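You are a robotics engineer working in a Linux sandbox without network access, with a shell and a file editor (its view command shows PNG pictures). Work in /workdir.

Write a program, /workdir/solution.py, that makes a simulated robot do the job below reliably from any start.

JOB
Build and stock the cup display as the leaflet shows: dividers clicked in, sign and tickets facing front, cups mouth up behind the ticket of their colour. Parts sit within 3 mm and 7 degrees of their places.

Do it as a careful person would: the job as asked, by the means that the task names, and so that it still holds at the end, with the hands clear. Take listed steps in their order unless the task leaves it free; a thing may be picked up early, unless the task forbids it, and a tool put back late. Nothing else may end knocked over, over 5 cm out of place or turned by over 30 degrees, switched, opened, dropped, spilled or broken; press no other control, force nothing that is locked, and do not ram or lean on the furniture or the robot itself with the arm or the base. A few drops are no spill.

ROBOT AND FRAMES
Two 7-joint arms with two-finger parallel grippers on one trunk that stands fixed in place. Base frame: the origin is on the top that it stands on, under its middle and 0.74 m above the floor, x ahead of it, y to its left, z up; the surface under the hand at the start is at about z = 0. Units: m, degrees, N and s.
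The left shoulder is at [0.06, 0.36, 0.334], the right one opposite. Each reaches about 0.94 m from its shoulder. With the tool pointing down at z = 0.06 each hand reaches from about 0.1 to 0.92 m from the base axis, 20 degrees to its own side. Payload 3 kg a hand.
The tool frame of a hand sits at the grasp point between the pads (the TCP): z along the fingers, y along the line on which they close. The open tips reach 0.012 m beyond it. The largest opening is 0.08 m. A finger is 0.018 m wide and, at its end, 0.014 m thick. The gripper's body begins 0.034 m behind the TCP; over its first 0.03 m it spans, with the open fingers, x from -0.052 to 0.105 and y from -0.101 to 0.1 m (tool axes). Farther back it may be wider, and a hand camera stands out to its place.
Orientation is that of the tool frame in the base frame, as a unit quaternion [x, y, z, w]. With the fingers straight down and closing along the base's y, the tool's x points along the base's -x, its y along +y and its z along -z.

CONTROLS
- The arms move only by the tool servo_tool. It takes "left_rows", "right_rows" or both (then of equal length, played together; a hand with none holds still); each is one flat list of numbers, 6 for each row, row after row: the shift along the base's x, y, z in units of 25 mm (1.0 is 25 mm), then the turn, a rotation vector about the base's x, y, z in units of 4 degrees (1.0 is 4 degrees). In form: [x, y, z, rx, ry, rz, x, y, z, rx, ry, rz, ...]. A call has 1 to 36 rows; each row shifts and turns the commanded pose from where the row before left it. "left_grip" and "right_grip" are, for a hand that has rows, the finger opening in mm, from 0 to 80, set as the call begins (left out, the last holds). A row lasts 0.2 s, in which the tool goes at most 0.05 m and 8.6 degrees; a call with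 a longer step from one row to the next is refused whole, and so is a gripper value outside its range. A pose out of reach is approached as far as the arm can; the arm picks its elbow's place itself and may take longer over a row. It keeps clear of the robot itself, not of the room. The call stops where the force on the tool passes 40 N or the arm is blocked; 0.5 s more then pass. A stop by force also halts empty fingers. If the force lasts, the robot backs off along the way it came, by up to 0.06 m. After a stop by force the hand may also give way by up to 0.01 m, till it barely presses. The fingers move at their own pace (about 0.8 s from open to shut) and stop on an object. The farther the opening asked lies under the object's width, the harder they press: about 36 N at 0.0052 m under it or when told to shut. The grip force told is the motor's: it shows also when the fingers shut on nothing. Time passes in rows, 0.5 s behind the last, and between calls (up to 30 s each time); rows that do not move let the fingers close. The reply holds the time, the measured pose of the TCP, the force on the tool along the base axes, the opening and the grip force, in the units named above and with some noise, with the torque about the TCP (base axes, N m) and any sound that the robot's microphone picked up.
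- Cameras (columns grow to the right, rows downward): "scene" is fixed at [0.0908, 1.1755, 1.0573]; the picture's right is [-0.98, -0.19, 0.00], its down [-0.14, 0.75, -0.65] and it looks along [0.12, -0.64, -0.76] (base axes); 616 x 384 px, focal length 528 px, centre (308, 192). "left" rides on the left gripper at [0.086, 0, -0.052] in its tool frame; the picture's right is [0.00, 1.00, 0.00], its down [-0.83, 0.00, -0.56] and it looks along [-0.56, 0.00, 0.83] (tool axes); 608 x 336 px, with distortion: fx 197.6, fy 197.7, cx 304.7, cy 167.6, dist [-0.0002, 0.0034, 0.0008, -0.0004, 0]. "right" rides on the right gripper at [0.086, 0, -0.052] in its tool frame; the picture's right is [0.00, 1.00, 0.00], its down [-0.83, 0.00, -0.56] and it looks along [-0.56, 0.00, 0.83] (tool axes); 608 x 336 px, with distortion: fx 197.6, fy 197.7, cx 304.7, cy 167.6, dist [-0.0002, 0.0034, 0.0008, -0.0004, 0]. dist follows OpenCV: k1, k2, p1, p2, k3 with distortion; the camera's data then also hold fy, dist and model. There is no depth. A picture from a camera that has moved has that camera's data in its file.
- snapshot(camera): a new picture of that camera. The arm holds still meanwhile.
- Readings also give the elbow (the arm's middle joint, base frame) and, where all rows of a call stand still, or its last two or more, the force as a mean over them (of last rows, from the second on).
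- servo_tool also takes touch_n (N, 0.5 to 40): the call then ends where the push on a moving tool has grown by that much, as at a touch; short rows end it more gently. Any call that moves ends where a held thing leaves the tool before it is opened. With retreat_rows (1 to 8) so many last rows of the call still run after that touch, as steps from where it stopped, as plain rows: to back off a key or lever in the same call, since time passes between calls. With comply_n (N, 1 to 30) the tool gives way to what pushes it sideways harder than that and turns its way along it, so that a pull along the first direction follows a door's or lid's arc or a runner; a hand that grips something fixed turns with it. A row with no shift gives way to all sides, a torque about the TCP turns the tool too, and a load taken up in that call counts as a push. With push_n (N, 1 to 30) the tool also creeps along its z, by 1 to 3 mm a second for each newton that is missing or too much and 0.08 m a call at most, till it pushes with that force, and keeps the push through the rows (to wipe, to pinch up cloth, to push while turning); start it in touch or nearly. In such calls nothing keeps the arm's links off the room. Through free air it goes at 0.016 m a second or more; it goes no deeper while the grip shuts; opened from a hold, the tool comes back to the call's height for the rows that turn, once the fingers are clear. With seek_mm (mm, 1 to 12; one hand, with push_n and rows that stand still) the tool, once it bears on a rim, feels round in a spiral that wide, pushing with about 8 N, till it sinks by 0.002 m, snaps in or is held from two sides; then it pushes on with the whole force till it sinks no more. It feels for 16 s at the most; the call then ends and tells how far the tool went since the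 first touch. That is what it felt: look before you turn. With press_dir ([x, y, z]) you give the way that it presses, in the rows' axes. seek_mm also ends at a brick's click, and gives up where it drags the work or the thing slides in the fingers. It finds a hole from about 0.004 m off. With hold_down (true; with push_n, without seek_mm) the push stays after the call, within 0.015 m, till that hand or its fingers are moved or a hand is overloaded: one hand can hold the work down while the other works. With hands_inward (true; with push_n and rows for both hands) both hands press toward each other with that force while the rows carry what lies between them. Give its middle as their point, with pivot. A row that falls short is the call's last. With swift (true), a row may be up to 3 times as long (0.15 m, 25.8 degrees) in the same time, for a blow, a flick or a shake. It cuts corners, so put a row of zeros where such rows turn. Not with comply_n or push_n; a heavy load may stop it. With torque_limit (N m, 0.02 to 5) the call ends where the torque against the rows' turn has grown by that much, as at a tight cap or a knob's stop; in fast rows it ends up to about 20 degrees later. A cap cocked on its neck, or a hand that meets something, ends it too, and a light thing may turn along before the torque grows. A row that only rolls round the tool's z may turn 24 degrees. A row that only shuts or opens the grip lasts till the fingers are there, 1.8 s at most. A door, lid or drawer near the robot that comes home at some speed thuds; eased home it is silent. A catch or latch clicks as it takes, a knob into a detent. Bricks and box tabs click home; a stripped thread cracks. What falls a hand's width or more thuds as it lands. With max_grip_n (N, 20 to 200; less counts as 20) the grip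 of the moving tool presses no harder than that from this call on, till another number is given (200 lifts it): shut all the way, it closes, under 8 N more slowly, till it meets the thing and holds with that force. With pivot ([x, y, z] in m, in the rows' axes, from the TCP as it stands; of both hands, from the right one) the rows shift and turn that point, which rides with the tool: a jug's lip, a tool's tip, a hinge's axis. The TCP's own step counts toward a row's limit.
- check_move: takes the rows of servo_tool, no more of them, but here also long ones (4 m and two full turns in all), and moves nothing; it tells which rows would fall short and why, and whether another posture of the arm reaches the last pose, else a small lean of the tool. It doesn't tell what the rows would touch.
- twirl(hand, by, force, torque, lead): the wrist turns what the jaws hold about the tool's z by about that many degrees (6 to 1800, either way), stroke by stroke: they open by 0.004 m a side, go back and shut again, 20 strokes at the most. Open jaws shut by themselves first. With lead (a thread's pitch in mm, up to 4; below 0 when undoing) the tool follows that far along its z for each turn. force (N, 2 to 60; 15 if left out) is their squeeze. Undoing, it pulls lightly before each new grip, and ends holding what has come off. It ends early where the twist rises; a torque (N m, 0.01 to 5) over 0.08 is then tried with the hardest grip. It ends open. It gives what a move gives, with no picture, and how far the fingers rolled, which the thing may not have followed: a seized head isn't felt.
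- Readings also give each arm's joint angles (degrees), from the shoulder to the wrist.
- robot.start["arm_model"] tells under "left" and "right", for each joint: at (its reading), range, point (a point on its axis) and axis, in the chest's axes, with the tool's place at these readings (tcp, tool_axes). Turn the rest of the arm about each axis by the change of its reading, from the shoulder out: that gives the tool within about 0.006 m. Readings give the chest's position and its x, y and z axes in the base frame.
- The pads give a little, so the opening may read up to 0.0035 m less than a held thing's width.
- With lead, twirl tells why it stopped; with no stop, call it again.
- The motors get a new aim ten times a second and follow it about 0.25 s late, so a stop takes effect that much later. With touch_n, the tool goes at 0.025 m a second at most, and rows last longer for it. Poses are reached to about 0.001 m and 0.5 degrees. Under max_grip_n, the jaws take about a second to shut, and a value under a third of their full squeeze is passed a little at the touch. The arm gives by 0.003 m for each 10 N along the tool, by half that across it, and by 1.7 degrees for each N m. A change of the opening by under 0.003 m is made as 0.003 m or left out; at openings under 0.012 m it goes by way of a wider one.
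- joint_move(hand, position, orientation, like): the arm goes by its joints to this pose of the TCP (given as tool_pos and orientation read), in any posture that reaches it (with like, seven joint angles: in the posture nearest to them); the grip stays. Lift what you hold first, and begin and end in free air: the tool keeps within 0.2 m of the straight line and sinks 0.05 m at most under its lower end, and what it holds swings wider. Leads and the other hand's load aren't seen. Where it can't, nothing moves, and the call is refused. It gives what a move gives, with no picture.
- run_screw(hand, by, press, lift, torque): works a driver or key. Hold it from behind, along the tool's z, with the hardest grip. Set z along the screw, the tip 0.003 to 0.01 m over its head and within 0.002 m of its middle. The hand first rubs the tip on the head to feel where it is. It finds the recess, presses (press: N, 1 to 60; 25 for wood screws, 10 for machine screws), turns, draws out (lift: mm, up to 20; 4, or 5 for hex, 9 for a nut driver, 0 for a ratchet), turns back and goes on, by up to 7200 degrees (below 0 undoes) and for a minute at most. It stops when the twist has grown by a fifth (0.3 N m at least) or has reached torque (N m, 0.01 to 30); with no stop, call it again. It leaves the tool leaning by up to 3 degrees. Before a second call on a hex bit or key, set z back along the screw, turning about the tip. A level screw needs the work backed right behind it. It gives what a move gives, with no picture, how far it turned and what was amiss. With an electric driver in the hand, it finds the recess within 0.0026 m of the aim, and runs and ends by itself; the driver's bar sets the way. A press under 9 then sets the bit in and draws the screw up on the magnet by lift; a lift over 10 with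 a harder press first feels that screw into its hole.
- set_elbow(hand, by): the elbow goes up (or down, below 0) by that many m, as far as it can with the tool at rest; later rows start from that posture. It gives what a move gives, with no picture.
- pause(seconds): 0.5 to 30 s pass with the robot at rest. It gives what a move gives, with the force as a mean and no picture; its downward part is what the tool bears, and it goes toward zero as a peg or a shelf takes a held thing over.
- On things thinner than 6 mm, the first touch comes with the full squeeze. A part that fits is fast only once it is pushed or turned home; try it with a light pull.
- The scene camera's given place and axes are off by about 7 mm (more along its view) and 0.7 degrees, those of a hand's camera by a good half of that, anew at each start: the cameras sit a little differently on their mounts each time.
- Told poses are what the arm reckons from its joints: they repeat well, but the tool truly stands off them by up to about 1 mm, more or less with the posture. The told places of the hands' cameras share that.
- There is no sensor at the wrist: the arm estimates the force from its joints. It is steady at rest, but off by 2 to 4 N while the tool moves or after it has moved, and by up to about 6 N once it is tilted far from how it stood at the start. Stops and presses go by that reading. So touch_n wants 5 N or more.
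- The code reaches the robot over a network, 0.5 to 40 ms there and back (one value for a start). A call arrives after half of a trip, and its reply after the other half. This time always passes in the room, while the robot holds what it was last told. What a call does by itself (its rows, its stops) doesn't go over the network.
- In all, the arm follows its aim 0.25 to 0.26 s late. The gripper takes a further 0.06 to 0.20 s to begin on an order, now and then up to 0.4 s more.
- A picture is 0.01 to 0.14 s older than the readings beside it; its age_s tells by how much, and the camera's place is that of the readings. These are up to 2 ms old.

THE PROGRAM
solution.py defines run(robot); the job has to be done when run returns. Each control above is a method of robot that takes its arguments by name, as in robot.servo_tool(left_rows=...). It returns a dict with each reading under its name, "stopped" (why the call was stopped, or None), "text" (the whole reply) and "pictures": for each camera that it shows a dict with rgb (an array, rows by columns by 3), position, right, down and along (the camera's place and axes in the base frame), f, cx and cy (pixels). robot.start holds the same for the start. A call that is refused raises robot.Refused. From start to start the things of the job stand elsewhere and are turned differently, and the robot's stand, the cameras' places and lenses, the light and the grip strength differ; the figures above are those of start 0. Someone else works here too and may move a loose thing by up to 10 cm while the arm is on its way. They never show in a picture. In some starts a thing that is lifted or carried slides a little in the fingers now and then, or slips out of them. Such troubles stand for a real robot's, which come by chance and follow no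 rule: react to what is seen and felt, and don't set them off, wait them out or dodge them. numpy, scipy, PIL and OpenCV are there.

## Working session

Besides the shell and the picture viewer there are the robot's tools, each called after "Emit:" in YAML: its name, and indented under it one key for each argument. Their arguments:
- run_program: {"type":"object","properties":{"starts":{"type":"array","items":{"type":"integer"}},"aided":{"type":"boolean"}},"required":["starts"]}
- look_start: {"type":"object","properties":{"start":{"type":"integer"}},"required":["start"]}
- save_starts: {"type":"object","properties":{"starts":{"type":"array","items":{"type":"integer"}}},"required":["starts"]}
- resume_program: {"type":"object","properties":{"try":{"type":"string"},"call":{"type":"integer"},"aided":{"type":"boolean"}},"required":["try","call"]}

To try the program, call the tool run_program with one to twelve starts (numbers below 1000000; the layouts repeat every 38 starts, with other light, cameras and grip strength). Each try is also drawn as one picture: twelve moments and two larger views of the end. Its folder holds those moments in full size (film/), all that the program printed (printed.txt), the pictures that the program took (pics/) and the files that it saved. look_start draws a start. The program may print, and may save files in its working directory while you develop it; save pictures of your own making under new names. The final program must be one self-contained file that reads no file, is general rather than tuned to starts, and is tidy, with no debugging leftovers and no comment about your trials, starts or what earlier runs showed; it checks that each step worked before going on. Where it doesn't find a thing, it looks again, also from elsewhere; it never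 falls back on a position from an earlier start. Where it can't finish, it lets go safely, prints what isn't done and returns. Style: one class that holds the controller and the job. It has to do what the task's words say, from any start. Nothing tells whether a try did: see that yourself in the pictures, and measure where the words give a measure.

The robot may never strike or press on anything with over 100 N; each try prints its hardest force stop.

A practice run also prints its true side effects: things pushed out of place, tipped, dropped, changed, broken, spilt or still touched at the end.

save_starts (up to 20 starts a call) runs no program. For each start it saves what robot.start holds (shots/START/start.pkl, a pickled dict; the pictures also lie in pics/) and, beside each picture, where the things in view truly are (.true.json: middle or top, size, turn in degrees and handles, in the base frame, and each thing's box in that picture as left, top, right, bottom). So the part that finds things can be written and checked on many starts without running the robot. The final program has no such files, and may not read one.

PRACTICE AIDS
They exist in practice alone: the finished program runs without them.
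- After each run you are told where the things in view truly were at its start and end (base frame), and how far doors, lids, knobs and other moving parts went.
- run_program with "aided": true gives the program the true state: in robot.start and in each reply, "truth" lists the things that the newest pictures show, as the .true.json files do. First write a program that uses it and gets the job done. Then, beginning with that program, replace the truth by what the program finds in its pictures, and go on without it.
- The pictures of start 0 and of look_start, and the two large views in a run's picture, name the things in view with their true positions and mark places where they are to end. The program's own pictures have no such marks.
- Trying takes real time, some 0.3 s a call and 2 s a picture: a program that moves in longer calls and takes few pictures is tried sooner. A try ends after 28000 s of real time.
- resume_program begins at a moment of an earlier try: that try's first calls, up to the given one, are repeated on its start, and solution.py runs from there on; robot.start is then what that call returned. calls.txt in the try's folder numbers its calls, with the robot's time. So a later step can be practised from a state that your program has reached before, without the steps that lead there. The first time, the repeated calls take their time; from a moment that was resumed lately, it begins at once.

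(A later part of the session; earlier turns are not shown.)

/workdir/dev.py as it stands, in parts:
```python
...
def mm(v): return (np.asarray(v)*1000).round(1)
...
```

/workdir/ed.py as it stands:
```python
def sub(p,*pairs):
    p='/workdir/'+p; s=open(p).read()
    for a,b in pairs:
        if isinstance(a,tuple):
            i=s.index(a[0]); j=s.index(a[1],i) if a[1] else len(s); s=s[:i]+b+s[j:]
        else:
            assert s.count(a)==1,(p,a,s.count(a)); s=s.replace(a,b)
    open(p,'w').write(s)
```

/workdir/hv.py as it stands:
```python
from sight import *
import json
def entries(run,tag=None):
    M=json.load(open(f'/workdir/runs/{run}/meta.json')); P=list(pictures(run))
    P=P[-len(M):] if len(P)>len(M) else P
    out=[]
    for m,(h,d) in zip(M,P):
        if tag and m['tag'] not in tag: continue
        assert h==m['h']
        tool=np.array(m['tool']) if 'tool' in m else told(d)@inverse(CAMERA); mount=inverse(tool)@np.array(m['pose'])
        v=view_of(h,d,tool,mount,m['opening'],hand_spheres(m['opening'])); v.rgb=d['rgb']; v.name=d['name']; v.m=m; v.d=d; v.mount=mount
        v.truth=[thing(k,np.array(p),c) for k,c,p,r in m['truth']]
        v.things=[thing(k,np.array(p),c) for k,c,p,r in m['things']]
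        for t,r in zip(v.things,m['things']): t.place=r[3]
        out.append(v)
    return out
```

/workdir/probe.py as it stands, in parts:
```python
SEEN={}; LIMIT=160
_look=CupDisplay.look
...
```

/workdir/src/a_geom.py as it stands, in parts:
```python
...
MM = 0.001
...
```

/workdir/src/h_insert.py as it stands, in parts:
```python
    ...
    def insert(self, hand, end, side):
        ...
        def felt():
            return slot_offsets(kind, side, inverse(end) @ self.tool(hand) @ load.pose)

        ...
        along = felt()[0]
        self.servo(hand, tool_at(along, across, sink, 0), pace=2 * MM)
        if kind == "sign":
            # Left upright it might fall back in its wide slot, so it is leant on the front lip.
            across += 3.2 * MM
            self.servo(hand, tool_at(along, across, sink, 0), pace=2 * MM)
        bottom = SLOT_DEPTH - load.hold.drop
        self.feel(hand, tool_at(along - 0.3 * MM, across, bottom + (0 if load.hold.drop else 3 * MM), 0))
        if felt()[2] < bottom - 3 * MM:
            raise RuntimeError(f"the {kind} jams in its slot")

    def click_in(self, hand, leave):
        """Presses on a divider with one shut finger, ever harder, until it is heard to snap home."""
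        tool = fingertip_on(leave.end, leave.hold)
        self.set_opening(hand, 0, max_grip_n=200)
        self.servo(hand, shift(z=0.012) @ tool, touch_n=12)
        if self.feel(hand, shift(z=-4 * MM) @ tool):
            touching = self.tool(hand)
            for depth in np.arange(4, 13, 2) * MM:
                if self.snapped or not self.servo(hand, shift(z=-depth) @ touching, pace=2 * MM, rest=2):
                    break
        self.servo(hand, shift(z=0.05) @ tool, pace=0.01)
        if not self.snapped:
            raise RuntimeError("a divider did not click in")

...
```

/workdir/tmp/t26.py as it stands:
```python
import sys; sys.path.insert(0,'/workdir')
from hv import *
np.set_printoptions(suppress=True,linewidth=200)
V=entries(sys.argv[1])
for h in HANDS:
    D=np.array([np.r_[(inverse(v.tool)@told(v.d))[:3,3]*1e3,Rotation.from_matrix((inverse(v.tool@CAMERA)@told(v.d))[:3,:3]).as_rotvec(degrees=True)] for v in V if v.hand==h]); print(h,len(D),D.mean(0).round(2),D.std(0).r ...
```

```bash
cd /workdir && grep -v '^  File\|~~' runs/033_start9/log.txt | cut -c1-170; python3 tmp/t26.py 033_start9 2>&1 | head -3
```

```text
SURVEY tray [302.2 130.1] 0.07 missing [] maxerr 0.8 unmatched 1 fixtures 96 lying 0 75s 123r
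[75s 123r] divider  [272.3 293.8] r w4 lean0 at[25,0,14] op20 to [302.3  25.1] side1 c0.9
  seen divider [0.4,0.6,0.0] y0 t0 share 0.69
    feel True [4.9 0.7 0.2] [(0.1, 6)]
    feel False [-4.2 -0.   5.2] []
    along False [1.  0.2 5.4]
    feel True [ 1.  -0.1 11. ] [(0.2, 5)]
    feel True left 5.6 [(0.1, 4)]
    press 65.3 [0 0 9] 
    press 65.3 [-1  0 11] 
    press 64.1 [-3 -3 17] ['heard: snap']
  placed divider [-0.3,-0.1,0.0] y-0 t0 fit [0. 0. 0.] share 0.69 True 
[148s 221r] divider  [260.6 352.2] r w4 lean0 at[25,0,14] op20 to [302.2  95.1] side1 c0.6
  seen divider [-0.2,-0.6,0.0] y-0 t0 share 0.71
    feel True [5.1 0.  1.2] [(0.1, 4)]
    feel False [-3.4  0.1  4.8] []
    along False [1.  0.3 4.3]
    feel True [ 1.   0.6 11.2] [(1.0, 1), (0.2, 4)]
    feel True left 5.5 [(0.1, 4)]
    press 65.2 [ 0 -1  9] 
    press 65.1 [-1 -1 13] 
    press 64.1 [-4 -4 17] ['heard: snap']
  placed divider [-0.2,-0.1,0.0] y-0 t0 fit [0. 0. 0.] share 0.71 True 
CRASH Traceback (most recent call last):
    try: s.do_step(kind)
    self.carry_out(self.plan_next(kind))
    if s.now['time_s']>LIMIT: raise SystemExit(LAST['keys'])
                              ^^^^^^^^^^^^^^^^^^^^^^^^^^^^^^
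SystemExit: ['stopped', 'text', 'taken', 'truth', 'pictures']

end 206.3 295 placed 2
left 10 [ 87.04  -0.7  -52.22  -0.07  -0.01  -0.05] [0.43 0.49 0.22 0.06 0.05 0.04]
right 12 [ 87.15   0.58 -51.64  -0.03   0.01  -0.06] [0.46 0.43 0.22 0.04 0.05 0.03]
```

```bash
cd /workdir && python3 - <<'E'
from ed import sub
sub('src/h_insert.py',("np.arange(4, 13, 2) * MM","np.arange(7, 17, 2) * MM"),("felt()[2] < bottom - 3 * MM","felt()[2] < bottom - 4 * MM"))
sub('probe.py',("LIMIT=160","LIMIT=2500"))
E
./build.sh dev.py probe.py
```

```text
(no output)
```

Emit:
run_program:
  starts: [0,1,3,4,6,8,11,12,14,19]
  aided: true

```text
start 0: the program ran to its end; ended at 1201 s after 878 calls; force stops 0; side effects: none; picture: runs/034_start0/film.png
truly, at the start (base frame, m): front stop middle [0.183, 0.147, 0.03], turned -62.0 degrees; red price ticket middle [0.172, 0.065, 0.023], turned -62.0 degrees; small red cup middle [0.35, 0.06, 0.03], turned -90.0 degrees; small red cup middle [0.536, 0.076, 0.03], turned -97.0 degrees; front stop middle [0.214, 0.087, 0.03], turned -62.0 degrees; yellow price ticket middle [0.203, 0.004, 0.023], turned -62.0 degrees; small yellow cup middle [0.352, -0.035, 0.03], turned -78.0 degrees; small yellow cup middle [0.445, 0.187, 0.03], turned -99.0 degrees; front stop middle [0.246, 0.027, 0.03], turned -62.0 degrees; green price ticket middle [0.14, 0.125, 0.023], turned -62.0 degrees; small green cup middle [0.35, 0.148, 0.03], turned -40.0 degrees; small green cup middle [0.442, 0.056, 0.03], turned -76.0 degrees; header sign middle [0.447, 0.523, 0.08], turned -86.0 degrees; lane divider middle [0.312, 0.508, 0.023], turned -80.0 degrees; lane divider middle [0.205, 0.578, 0.023], turned -91.0 degrees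; lane divider middle [0.267, 0.62, 0.023], turned -93.0 degrees
truly, at the end (base frame, m): front stop middle [0.226, 0.26, 0.031], turned -90.0 degrees; red price ticket middle [0.204, 0.4, 0.03], turned -90.0 degrees; small red cup middle [0.267, 0.401, 0.036], turned 150.0 degrees; small red cup middle [0.338, 0.4, 0.036], turned 0.0 degrees; front stop middle [0.226, 0.33, 0.031], turned -90.0 degrees; yellow price ticket middle [0.204, 0.33, 0.024], turned -90.0 degrees; small yellow cup middle [0.267, 0.33, 0.036], turned 163.0 degrees; small yellow cup middle [0.337, 0.331, 0.036], turned 140.0 degrees; front stop middle [0.226, 0.4, 0.031], turned -90.0 degrees; green price ticket middle [0.204, 0.26, 0.024], turned -90.0 degrees; small green cup middle [0.267, 0.261, 0.036], turned -160.0 degrees; small green cup middle [0.337, 0.261, 0.036], turned 164.0 degrees; header sign middle [0.381, 0.33, 0.081], turned -90.0 degrees; lane divider middle [0.302, 0.435, 0.029], turned -90.0 degrees; lane divider middle [0.302, 0.295, 0.029], turned -90.0 degrees; lane divider middle [0.302, 0.225, 0.029], turned -90.0 degrees
Trying again: a ticket is not where it was let go.
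Trying again: no way to bring a ticket to its place.
Trying again: no way to bring a ticket to its place.
Trying again: no way to bring a ticket to its place.
Trying again: a cup slipped out of the left hand.

start 1: the program ran to its end; ended at 1440 s after 1170 calls; force stops 0; side effects: cups red is still touched; picture: runs/034_start1/film.png
truly, at the start (base frame, m): front stop middle [0.159, 0.107, 0.03], turned -58.0 degrees; red price ticket middle [0.155, 0.024, 0.023], turned -58.0 degrees; small red cup middle [0.35, 0.06, 0.03], turned -90.0 degrees; small red cup middle [0.554, 0.011, 0.03], turned -121.0 degrees; front stop middle [0.196, 0.05, 0.03], turned -58.0 degrees; yellow price ticket middle [0.191, -0.034, 0.023], turned -58.0 degrees; small yellow cup middle [0.317, -0.059, 0.03], turned -81.0 degrees; small yellow cup middle [0.448, 0.215, 0.03], turned -93.0 degrees; front stop middle [0.232, -0.008, 0.03], turned -58.0 degrees; green price ticket middle [0.119, 0.081, 0.023], turned -58.0 degrees; small green cup middle [0.35, 0.148, 0.03], turned -40.0 degrees; small green cup middle [0.512, 0.117, 0.03], turned -55.0 degrees; header sign middle [0.429, 0.627, 0.08], turned -78.0 degrees; lane divider middle [0.221, 0.487, 0.023], turned -90.0 degrees; lane divider middle [0.288, 0.541, 0.023], turned -89.0 degrees; lane divider middle [0.266, 0.6, 0.004], turned 86.0 degrees
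truly, at the end (base frame, m): front stop middle [0.226, 0.33, 0.031], turned -90.0 degrees; red price ticket middle [0.221, 0.398, 0.021], turned -88.0 degrees; small red cup middle [0.466, -0.338, 0.498], turned 42.0 degrees; small red cup middle [0.554, 0.011, 0.03], turned -121.0 degrees; front stop middle [0.226, 0.26, 0.031], turned -90.0 degrees; yellow price ticket middle [0.204, 0.329, 0.024], turned -90.0 degrees; small yellow cup middle [0.317, -0.059, 0.03], turned -81.0 degrees; small yellow cup middle [0.448, 0.215, 0.03], turned -93.0 degrees; front stop middle [0.273, 0.402, 0.009], turned 176.0 degrees; green price ticket middle [0.204, 0.259, 0.024], turned -90.0 degrees; small green cup middle [0.412, 0.129, 0.03], turned -39.0 degrees; small green cup middle [0.512, 0.117, 0.03], turned -55.0 degrees; header sign middle [0.381, 0.33, 0.081], turned -90.0 degrees; lane divider middle [0.302, 0.365, 0.029], turned -90.0 degrees; lane divider middle [0.302, 0.295, 0.029], turned -90.0 degrees; lane divider middle [0.266, 0.6, 0.004], turned 86.0 degrees
Trying again: no way to bring a divider to its place.
Trying again: no way to bring a divider to its place.
Trying again: no way to bring a divider to its place.
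Trying again: no way to bring a divider to its place.
Trying again: the right arm refused a move.
Trying again: no way to bring a stop to its place.
Trying again: no way to bring a stop to its place.
Trying again: no way to bring a stop to its place.
Trying again: a ticket is not where it was let go.
Trying again: no way to bring a ticket to its place.
Trying again: no way to bring a ticket to its place.
Trying again: no way to bring a ticket to its place.
Trying again: the part met something above its place.
Trying again: the part met something above its place.
Trying again: the part met something above its place.
Trying again: the part met something above its place.

start 3: the program ran to its end; ended at 1020 s after 670 calls; force stops 1, the hardest at 40 N; side effects: none; picture: runs/034_start3/film.png
truly, at the start (base frame, m): front stop middle [0.215, -0.101, 0.03], turned -127.0 degrees; red price ticket middle [0.136, -0.127, 0.023], turned -127.0 degrees; small red cup middle [0.35, -0.14, 0.03], turned -90.0 degrees; small red cup middle [0.521, -0.243, 0.03], turned -93.0 degrees; front stop middle [0.174, -0.156, 0.03], turned -127.0 degrees; yellow price ticket middle [0.095, -0.182, 0.023], turned -127.0 degrees; small yellow cup middle [0.302, -0.263, 0.03], turned -83.0 degrees; small yellow cup middle [0.452, -0.024, 0.03], turned -112.0 degrees; front stop middle [0.134, -0.211, 0.03], turned -127.0 degrees; green price ticket middle [0.176, -0.073, 0.023], turned -127.0 degrees; small green cup middle [0.348, -0.052, 0.03], turned -43.0 degrees; small green cup middle [0.446, -0.13, 0.03], turned -92.0 degrees; header sign middle [0.454, 0.43, 0.08], turned -74.0 degrees; lane divider middle [0.262, 0.294, 0.004], turned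 -88.0 degrees; lane divider middle [0.275, 0.359, 0.023], turned -90.0 degrees; lane divider middle [0.298, 0.389, 0.023], turned -92.0 degrees
truly, at the end (base frame, m): front stop middle [0.226, 0.2, 0.031], turned -90.0 degrees; red price ticket middle [0.205, 0.2, 0.024], turned -90.0 degrees; small red cup middle [0.265, 0.2, 0.036], turned 150.0 degrees; small red cup middle [0.336, 0.2, 0.036], turned 148.0 degrees; front stop middle [0.226, 0.131, 0.031], turned -90.0 degrees; yellow price ticket middle [0.205, 0.13, 0.024], turned -90.0 degrees; small yellow cup middle [0.266, 0.129, 0.036], turned -142.0 degrees; small yellow cup middle [0.336, 0.129, 0.036], turned 115.0 degrees; front stop middle [0.226, 0.061, 0.031], turned -90.0 degrees; green price ticket middle [0.204, 0.06, 0.024], turned -90.0 degrees; small green cup middle [0.336, 0.061, 0.036], turned -163.0 degrees; small green cup middle [0.265, 0.061, 0.036], turned 150.0 degrees; header sign middle [0.381, 0.129, 0.081], turned -90.0 degrees; lane divider middle [0.303, 0.235, 0.029], turned -90.0 degrees; lane divider middle [0.302, 0.165, 0.029], turned -90.0 degrees; lane divider middle [0.302, 0.095, 0.029], turned -90.0 degrees
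Trying again: the divider jams in its slot.

start 4: the program ran to its end; ended at 830 s after 561 calls; force stops 1, the hardest at 40 N; side effects: none; picture: runs/034_start4/film.png
truly, at the start (base frame, m): front stop middle [0.239, -0.226, 0.03], turned -86.0 degrees; red price ticket middle [0.196, -0.297, 0.023], turned -86.0 degrees; small red cup middle [0.35, -0.29, 0.03], turned -90.0 degrees; small red cup middle [0.491, -0.394, 0.03], turned -87.0 degrees; front stop middle [0.244, -0.293, 0.03], turned -86.0 degrees; yellow price ticket middle [0.201, -0.365, 0.023], turned -86.0 degrees; small yellow cup middle [0.358, -0.396, 0.03], turned -70.0 degrees; small yellow cup middle [0.45, -0.177, 0.03], turned -83.0 degrees; front stop middle [0.249, -0.361, 0.03], turned -86.0 degrees; green price ticket middle [0.191, -0.229, 0.023], turned -86.0 degrees; small green cup middle [0.347, -0.203, 0.03], turned -37.0 degrees; small green cup middle [0.442, -0.29, 0.03], turned -65.0 degrees; header sign middle [0.429, 0.266, 0.08], turned -96.0 degrees; lane divider middle [0.274, 0.172, 0.023], turned -89.0 degrees; lane divider middle [0.256, 0.201, 0.023], turned -90.0 degrees; lane divider middle [0.308, 0.137, 0.023], turned -86.0 degrees
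truly, at the end (base frame, m): front stop middle [0.226, 0.05, 0.031], turned -90.0 degrees; red price ticket middle [0.204, 0.05, 0.024], turned -90.0 degrees; small red cup middle [0.267, 0.05, 0.036], turned 150.0 degrees; small red cup middle [0.337, 0.05, 0.036], turned -177.0 degrees; front stop middle [0.226, -0.019, 0.031], turned -90.0 degrees; yellow price ticket middle [0.204, -0.02, 0.024], turned -90.0 degrees; small yellow cup middle [0.267, -0.019, 0.036], turned 170.0 degrees; small yellow cup middle [0.337, -0.02, 0.036], turned 157.0 degrees; front stop middle [0.226, -0.089, 0.031], turned -90.0 degrees; green price ticket middle [0.203, -0.09, 0.024], turned -90.0 degrees; small green cup middle [0.336, -0.089, 0.036], turned -157.0 degrees; small green cup middle [0.267, -0.089, 0.036], turned 180.0 degrees; header sign middle [0.381, -0.02, 0.081], turned -90.0 degrees; lane divider middle [0.302, 0.085, 0.029], turned -90.0 degrees; lane divider middle [0.302, 0.015, 0.029], turned -90.0 degrees; lane divider middle [0.302, -0.055, 0.029], turned -90.0 degrees

start 6: the program ran to its end; ended at 878 s after 587 calls; force stops 0; side effects: none; picture: runs/034_start6/film.png
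truly, at the start (base frame, m): front stop middle [0.232, -0.264, 0.03], turned -92.0 degrees; red price ticket middle [0.182, -0.331, 0.023], turned -92.0 degrees; small red cup middle [0.35, -0.34, 0.03], turned -90.0 degrees; small red cup middle [0.445, -0.442, 0.03], turned -120.0 degrees; front stop middle [0.23, -0.332, 0.03], turned -92.0 degrees; yellow price ticket middle [0.179, -0.399, 0.023], turned -92.0 degrees; small yellow cup middle [0.335, -0.477, 0.03], turned -81.0 degrees; small yellow cup middle [0.462, -0.24, 0.03], turned -69.0 degrees; front stop middle [0.227, -0.4, 0.03], turned -92.0 degrees; green price ticket middle [0.184, -0.263, 0.023], turned -92.0 degrees; small green cup middle [0.327, -0.249, 0.03], turned -41.0 degrees; small green cup middle [0.445, -0.332, 0.03], turned -64.0 degrees; header sign middle [0.462, 0.217, 0.08], turned -101.0 degrees; lane divider middle [0.284, 0.085, 0.023], turned -92.0 degrees; lane divider middle [0.307, 0.152, 0.004], turned 97.0 degrees; lane divider middle [0.301, 0.214, 0.023], turned -96.0 degrees
truly, at the end (base frame, m): front stop middle [0.226, 0.0, 0.031], turned -90.0 degrees; red price ticket middle [0.204, 0.0, 0.024], turned -90.0 degrees; small red cup middle [0.267, 0.0, 0.036], turned 150.0 degrees; small red cup middle [0.337, 0.0, 0.036], turned -120.0 degrees; front stop middle [0.226, -0.07, 0.031], turned -90.0 degrees; yellow price ticket middle [0.204, -0.07, 0.024], turned -90.0 degrees; small yellow cup middle [0.267, -0.07, 0.036], turned -110.0 degrees; small yellow cup middle [0.337, -0.07, 0.036], turned 171.0 degrees; front stop middle [0.226, -0.14, 0.031], turned -90.0 degrees; green price ticket middle [0.205, -0.14, 0.024], turned -90.0 degrees; small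 green cup middle [0.267, -0.14, 0.036], turned -162.0 degrees; small green cup middle [0.337, -0.14, 0.036], turned -156.0 degrees; header sign middle [0.381, -0.069, 0.081], turned -90.0 degrees; lane divider middle [0.302, -0.175, 0.029], turned -90.0 degrees; lane divider middle [0.302, 0.035, 0.029], turned -90.0 degrees; lane divider middle [0.302, -0.035, 0.029], turned -90.0 degrees

start 8: the program ran to its end; ended at 2524 s after 1937 calls; force stops 0; side effects: none; picture: runs/034_start8/film.png
truly, at the start (base frame, m): front stop middle [0.217, 0.197, 0.03], turned -123.0 degrees; red price ticket middle [0.139, 0.166, 0.023], turned -123.0 degrees; small red cup middle [0.346, 0.159, 0.03], turned -96.0 degrees; small red cup middle [0.476, 0.038, 0.03], turned -104.0 degrees; front stop middle [0.18, 0.14, 0.03], turned -123.0 degrees; yellow price ticket middle [0.103, 0.109, 0.023], turned -123.0 degrees; small yellow cup middle [0.306, 0.017, 0.03], turned -80.0 degrees; small yellow cup middle [0.456, 0.317, 0.03], turned 110.0 degrees; front stop middle [0.143, 0.083, 0.03], turned -123.0 degrees; green price ticket middle [0.176, 0.223, 0.023], turned -123.0 degrees; small green cup middle [0.35, 0.248, 0.03], turned -40.0 degrees; small green cup middle [0.486, 0.188, 0.03], turned -77.0 degrees; header sign middle [0.418, 0.728, 0.08], turned -78.0 degrees; lane divider middle [0.175, 0.609, 0.023], turned -73.0 degrees; lane divider middle [0.207, 0.661, 0.023], turned -88.0 degrees; lane divider middle [0.229, 0.711, 0.023], turned -103.0 degrees
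truly, at the end (base frame, m): front stop middle [0.263, 0.434, 0.009], turned 180.0 degrees; red price ticket middle [0.139, 0.166, 0.023], turned -123.0 degrees; small red cup middle [0.346, 0.159, 0.03], turned -96.0 degrees; small red cup middle [0.476, 0.038, 0.03], turned -104.0 degrees; front stop middle [0.226, 0.5, 0.031], turned -90.0 degrees; yellow price ticket middle [0.272, 0.356, 0.009], turned -179.0 degrees; small yellow cup middle [0.3, 0.011, 0.03], turned -54.0 degrees; small yellow cup middle [0.268, 0.431, 0.041], turned -174.0 degrees; front stop middle [0.226, 0.43, 0.031], turned -90.0 degrees; green price ticket middle [0.204, 0.36, 0.024], turned -90.0 degrees; small green cup middle [0.35, 0.248, 0.03], turned -40.0 degrees; small green cup middle [0.486, 0.188, 0.03], turned -77.0 degrees; header sign middle [0.418, 0.728, 0.08], turned -78.0 degrees; lane divider middle [0.302, 0.395, 0.029], turned -90.0 degrees; lane divider middle [0.302, 0.465, 0.029], turned -90.0 degrees; lane divider middle [0.302, 0.535, 0.029], turned -90.0 degrees
Trying again: the right arm refused a move.
Trying again: no way to bring a stop to its place.
Trying again: no way to bring a stop to its place.
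Trying again: no way to bring a stop to its place.
Trying again: a ticket is not where it was let go.
Trying again: no way to bring a ticket to its place.
Trying again: no way to bring a ticket to its place.
Trying again: no way to bring a ticket to its place.
Trying again: the part met something above its place.

start 11: the program ran to its end; ended at 907 s after 597 calls; force stops 0; side effects: none; picture: runs/034_start11/film.png
truly, at the start (base frame, m): front stop middle [0.142, 0.156, 0.03], turned -95.0 degrees; red price ticket middle [0.088, 0.093, 0.023], turned -95.0 degrees; small red cup middle [0.249, 0.038, 0.03], turned -74.0 degrees; small red cup middle [0.558, -0.095, 0.03], turned -89.0 degrees; front stop middle [0.136, 0.089, 0.03], turned -95.0 degrees; small yellow cup middle [0.217, -0.167, 0.03], turned -37.0 degrees; small yellow cup middle [0.453, 0.07, 0.03], turned -86.0 degrees; front stop middle [0.13, 0.021, 0.03], turned -95.0 degrees; green price ticket middle [0.094, 0.161, 0.023], turned -95.0 degrees; small green cup middle [0.348, 0.016, 0.03], turned -37.0 degrees; small green cup middle [0.432, -0.096, 0.03], turned -82.0 degrees; header sign middle [0.482, 0.486, 0.08], turned -83.0 degrees; lane divider middle [0.276, 0.41, 0.023], turned -85.0 degrees; lane divider middle [0.152, 0.469, 0.023], turned -89.0 degrees; lane divider middle [0.313, 0.482, 0.023], turned -74.0 degrees; lane divider middle [0.25, 0.584, 0.023], turned -110.0 degrees
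truly, at the end (base frame, m): front stop middle [0.226, 0.23, 0.031], turned -90.0 degrees; red price ticket middle [0.204, 0.296, 0.03], turned -90.0 degrees; small red cup middle [0.337, 0.3, 0.036], turned 165.0 degrees; small red cup middle [0.267, 0.3, 0.036], turned 151.0 degrees; front stop middle [0.226, 0.16, 0.031], turned -90.0 degrees; yellow price ticket middle [0.204, 0.23, 0.024], turned -90.0 degrees; small yellow cup middle [0.266, 0.23, 0.036], turned -8.0 degrees; small yellow cup middle [0.337, 0.229, 0.036], turned 156.0 degrees; front stop middle [0.226, 0.3, 0.031], turned -90.0 degrees; green price ticket middle [0.204, 0.16, 0.024], turned -90.0 degrees; small green cup middle [0.267, 0.161, 0.036], turned -160.0 degrees; small green cup middle [0.336, 0.16, 0.036], turned 160.0 degrees; header sign middle [0.381, 0.23, 0.081], turned -90.0 degrees; lane divider middle [0.302, 0.265, 0.029], turned -90.0 degrees; lane divider middle [0.302, 0.335, 0.029], turned -90.0 degrees; lane divider middle [0.302, 0.125, 0.029], turned -90.0 degrees

start 12: the program ran to its end; ended at 1208 s after 896 calls; force stops 0; side effects: none; picture: runs/034_start12/film.png
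truly, at the start (base frame, m): front stop middle [0.246, -0.172, 0.03], turned -95.0 degrees; red price ticket middle [0.192, -0.235, 0.023], turned -95.0 degrees; small red cup middle [0.314, -0.24, 0.03], turned -93.0 degrees; small red cup middle [0.458, -0.336, 0.03], turned -138.0 degrees; front stop middle [0.239, -0.24, 0.03], turned -95.0 degrees; yellow price ticket middle [0.185, -0.303, 0.023], turned -95.0 degrees; small yellow cup middle [0.36, -0.331, 0.03], turned -72.0 degrees; small yellow cup middle [0.45, -0.099, 0.03], turned -88.0 degrees; front stop middle [0.233, -0.307, 0.03], turned -95.0 degrees; green price ticket middle [0.198, -0.167, 0.023], turned -95.0 degrees; small green cup middle [0.337, -0.15, 0.03], turned -38.0 degrees; small green cup middle [0.436, -0.225, 0.03], turned -86.0 degrees; header sign middle [0.426, 0.32, 0.08], turned -101.0 degrees; lane divider middle [0.258, 0.202, 0.023], turned -65.0 degrees; lane divider middle [0.275, 0.258, 0.023], turned -90.0 degrees; lane divider middle [0.292, 0.297, 0.004], turned -85.0 degrees
truly, at the end (base frame, m): front stop middle [0.226, 0.031, 0.031], turned -90.0 degrees; red price ticket middle [0.192, -0.235, 0.023], turned -95.0 degrees; small red cup middle [0.266, 0.101, 0.036], turned -154.0 degrees; small red cup middle [0.337, 0.1, 0.036], turned 102.0 degrees; front stop middle [0.226, 0.1, 0.031], turned -90.0 degrees; yellow price ticket middle [0.204, 0.029, 0.03], turned -90.0 degrees; small yellow cup middle [0.337, 0.03, 0.036], turned 167.0 degrees; small yellow cup middle [0.267, 0.03, 0.036], turned 150.0 degrees; front stop middle [0.225, -0.04, 0.031], turned -90.0 degrees; green price ticket middle [0.203, -0.04, 0.024], turned -90.0 degrees;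 small green cup middle [0.266, -0.039, 0.036], turned -159.0 degrees; small green cup middle [0.336, -0.04, 0.036], turned 153.0 degrees; header sign middle [0.381, 0.029, 0.081], turned -90.0 degrees; lane divider middle [0.302, -0.005, 0.029], turned -90.0 degrees; lane divider middle [0.301, -0.075, 0.029], turned -90.0 degrees; lane divider middle [0.302, 0.065, 0.029], turned -90.0 degrees
Trying again: the left hand missed the divider in the other hand.
Trying again: a divider slipped out of the right hand.
Trying again: the right hand missed a divider.
Trying again: a ticket is not where it was let go.
Trying again: no way to bring a ticket to its place.
Trying again: no way to bring a ticket to its place.
Trying again: no way to bring a ticket to its place.

start 14: the program ran to its end; ended at 1019 s after 778 calls; force stops 0; side effects: none; picture: runs/034_start14/film.png
truly, at the start (base frame, m): front stop middle [0.192, -0.055, 0.03], turned -97.0 degrees; red price ticket middle [0.136, -0.117, 0.023], turned -97.0 degrees; small red cup middle [0.35, -0.14, 0.03], turned -90.0 degrees; small red cup middle [0.452, -0.254, 0.03], turned -106.0 degrees; front stop middle [0.184, -0.123, 0.03], turned -97.0 degrees; yellow price ticket middle [0.128, -0.184, 0.023], turned -97.0 degrees; small yellow cup middle [0.335, -0.25, 0.03], turned -92.0 degrees; small yellow cup middle [0.475, -0.035, 0.03], turned 148.0 degrees; front stop middle [0.176, -0.19, 0.03], turned -97.0 degrees; green price ticket middle [0.145, -0.049, 0.023], turned -97.0 degrees; small green cup middle [0.35, -0.052, 0.03], turned -40.0 degrees; small green cup middle [0.45, -0.157, 0.03], turned -68.0 degrees; header sign middle [0.512, 0.379, 0.08],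 turned -80.0 degrees; lane divider middle [0.277, 0.311, 0.023], turned -106.0 degrees; lane divider middle [0.317, 0.377, 0.023], turned -89.0 degrees; lane divider middle [0.31, 0.418, 0.023], turned -85.0 degrees
truly, at the end (base frame, m): front stop middle [0.227, 0.2, 0.031], turned -90.0 degrees; red price ticket middle [0.137, -0.117, 0.023], turned -97.0 degrees; small red cup middle [0.337, 0.2, 0.036], turned 150.0 degrees; small red cup middle [0.266, 0.2, 0.036], turned 134.0 degrees; front stop middle [0.227, 0.13, 0.031], turned -90.0 degrees; yellow price ticket middle [0.128, -0.184, 0.023], turned -97.0 degrees; small yellow cup middle [0.266, 0.13, 0.036], turned -123.0 degrees; small yellow cup middle [0.337, 0.13, 0.036], turned 28.0 degrees; front stop middle [0.227, 0.06, 0.031], turned -90.0 degrees; green price ticket middle [0.205, 0.06, 0.024], turned -90.0 degrees; small green cup middle [0.267, 0.06, 0.036], turned -162.0 degrees; small green cup middle [0.337, 0.061, 0.036], turned 170.0 degrees; header sign middle [0.381, 0.129, 0.081], turned -90.0 degrees; lane divider middle [0.303, 0.165, 0.029], turned -90.0 degrees; lane divider middle [0.303, 0.235, 0.029], turned -90.0 degrees; lane divider middle [0.303, 0.095, 0.029], turned -90.0 degrees
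Trying again: the left arm refused a move.
Trying again: the left arm refused a move.
Trying again: the left arm refused a move.
Trying again: the left arm refused a move.

start 19: the program ran to its end; ended at 1339 s after 981 calls; force stops 0; side effects: cups red is still touched; picture: runs/034_start19/film.png
truly, at the start (base frame, m): front stop middle [0.248, -0.078, 0.03], turned -118.0 degrees; red price ticket middle [0.174, -0.116, 0.023], turned -118.0 degrees; small red cup middle [0.356, -0.142, 0.03], turned -94.0 degrees; small red cup middle [0.451, -0.233, 0.03], turned -133.0 degrees; front stop middle [0.216, -0.138, 0.03], turned -118.0 degrees; yellow price ticket middle [0.142, -0.176, 0.023], turned -118.0 degrees; small yellow cup middle [0.354, -0.232, 0.03], turned -74.0 degrees; small yellow cup middle [0.448, 0.009, 0.03], turned -95.0 degrees; front stop middle [0.185, -0.198, 0.03], turned -118.0 degrees; green price ticket middle [0.206, -0.056, 0.023], turned -118.0 degrees; small green cup middle [0.35, -0.052, 0.03], turned -40.0 degrees; small green cup middle [0.448, -0.112, 0.03], turned -84.0 degrees; header sign middle [0.442, 0.426, 0.08], turned -81.0 degrees; lane divider middle [0.221, 0.325, 0.004], turned 87.0 degrees; lane divider middle [0.268, 0.372, 0.023], turned -91.0 degrees; lane divider middle [0.256, 0.416, 0.023], turned -95.0 degrees
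truly, at the end (base frame, m): front stop middle [0.248, -0.078, 0.03], turned -118.0 degrees; red price ticket middle [0.204, 0.201, 0.024], turned -90.0 degrees; small red cup middle [0.473, -0.382, 0.498], turned 72.0 degrees; small red cup middle [0.451, -0.233, 0.03], turned -133.0 degrees; front stop middle [0.216, -0.138, 0.03], turned -118.0 degrees; yellow price ticket middle [0.204, 0.131, 0.024], turned -90.0 degrees; small yellow cup middle [0.354, -0.232, 0.03], turned -74.0 degrees; small yellow cup middle [0.448, 0.009, 0.03], turned -95.0 degrees; front stop middle [0.185, -0.198, 0.03], turned -118.0 degrees; green price ticket middle [0.272, 0.2, 0.024], turned -180.0 degrees; small green cup middle [0.35, -0.052, 0.03], turned -40.0 degrees; small green cup middle [0.448, -0.112, 0.03], turned -84.0 degrees; header sign middle [0.381, 0.13, 0.081], turned -90.0 degrees; lane divider middle [0.227, 0.323, 0.004], turned 88.0 degrees; lane divider middle [0.303, 0.025, 0.029], turned -90.0 degrees; lane divider middle [0.302, 0.095, 0.029], turned -90.0 degrees
Trying again: the left hand missed the divider in the other hand.
Trying again: the left hand missed the divider in the other hand.
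Trying again: the left hand missed the divider in the other hand.
Trying again: the left hand missed the divider in the other hand.
Trying again: the right hand missed a stop.
Trying again: the right hand missed a ticket.
Trying again: the ticket jams in its slot.
Trying again: no way to bring a ticket to its place.
Trying again: no way to bring a ticket to its place.
Trying again: the part met something above its place.
Trying again: the part met something above its place.
Trying again: the part met something above its place.
Trying again: the part met something above its place.
```

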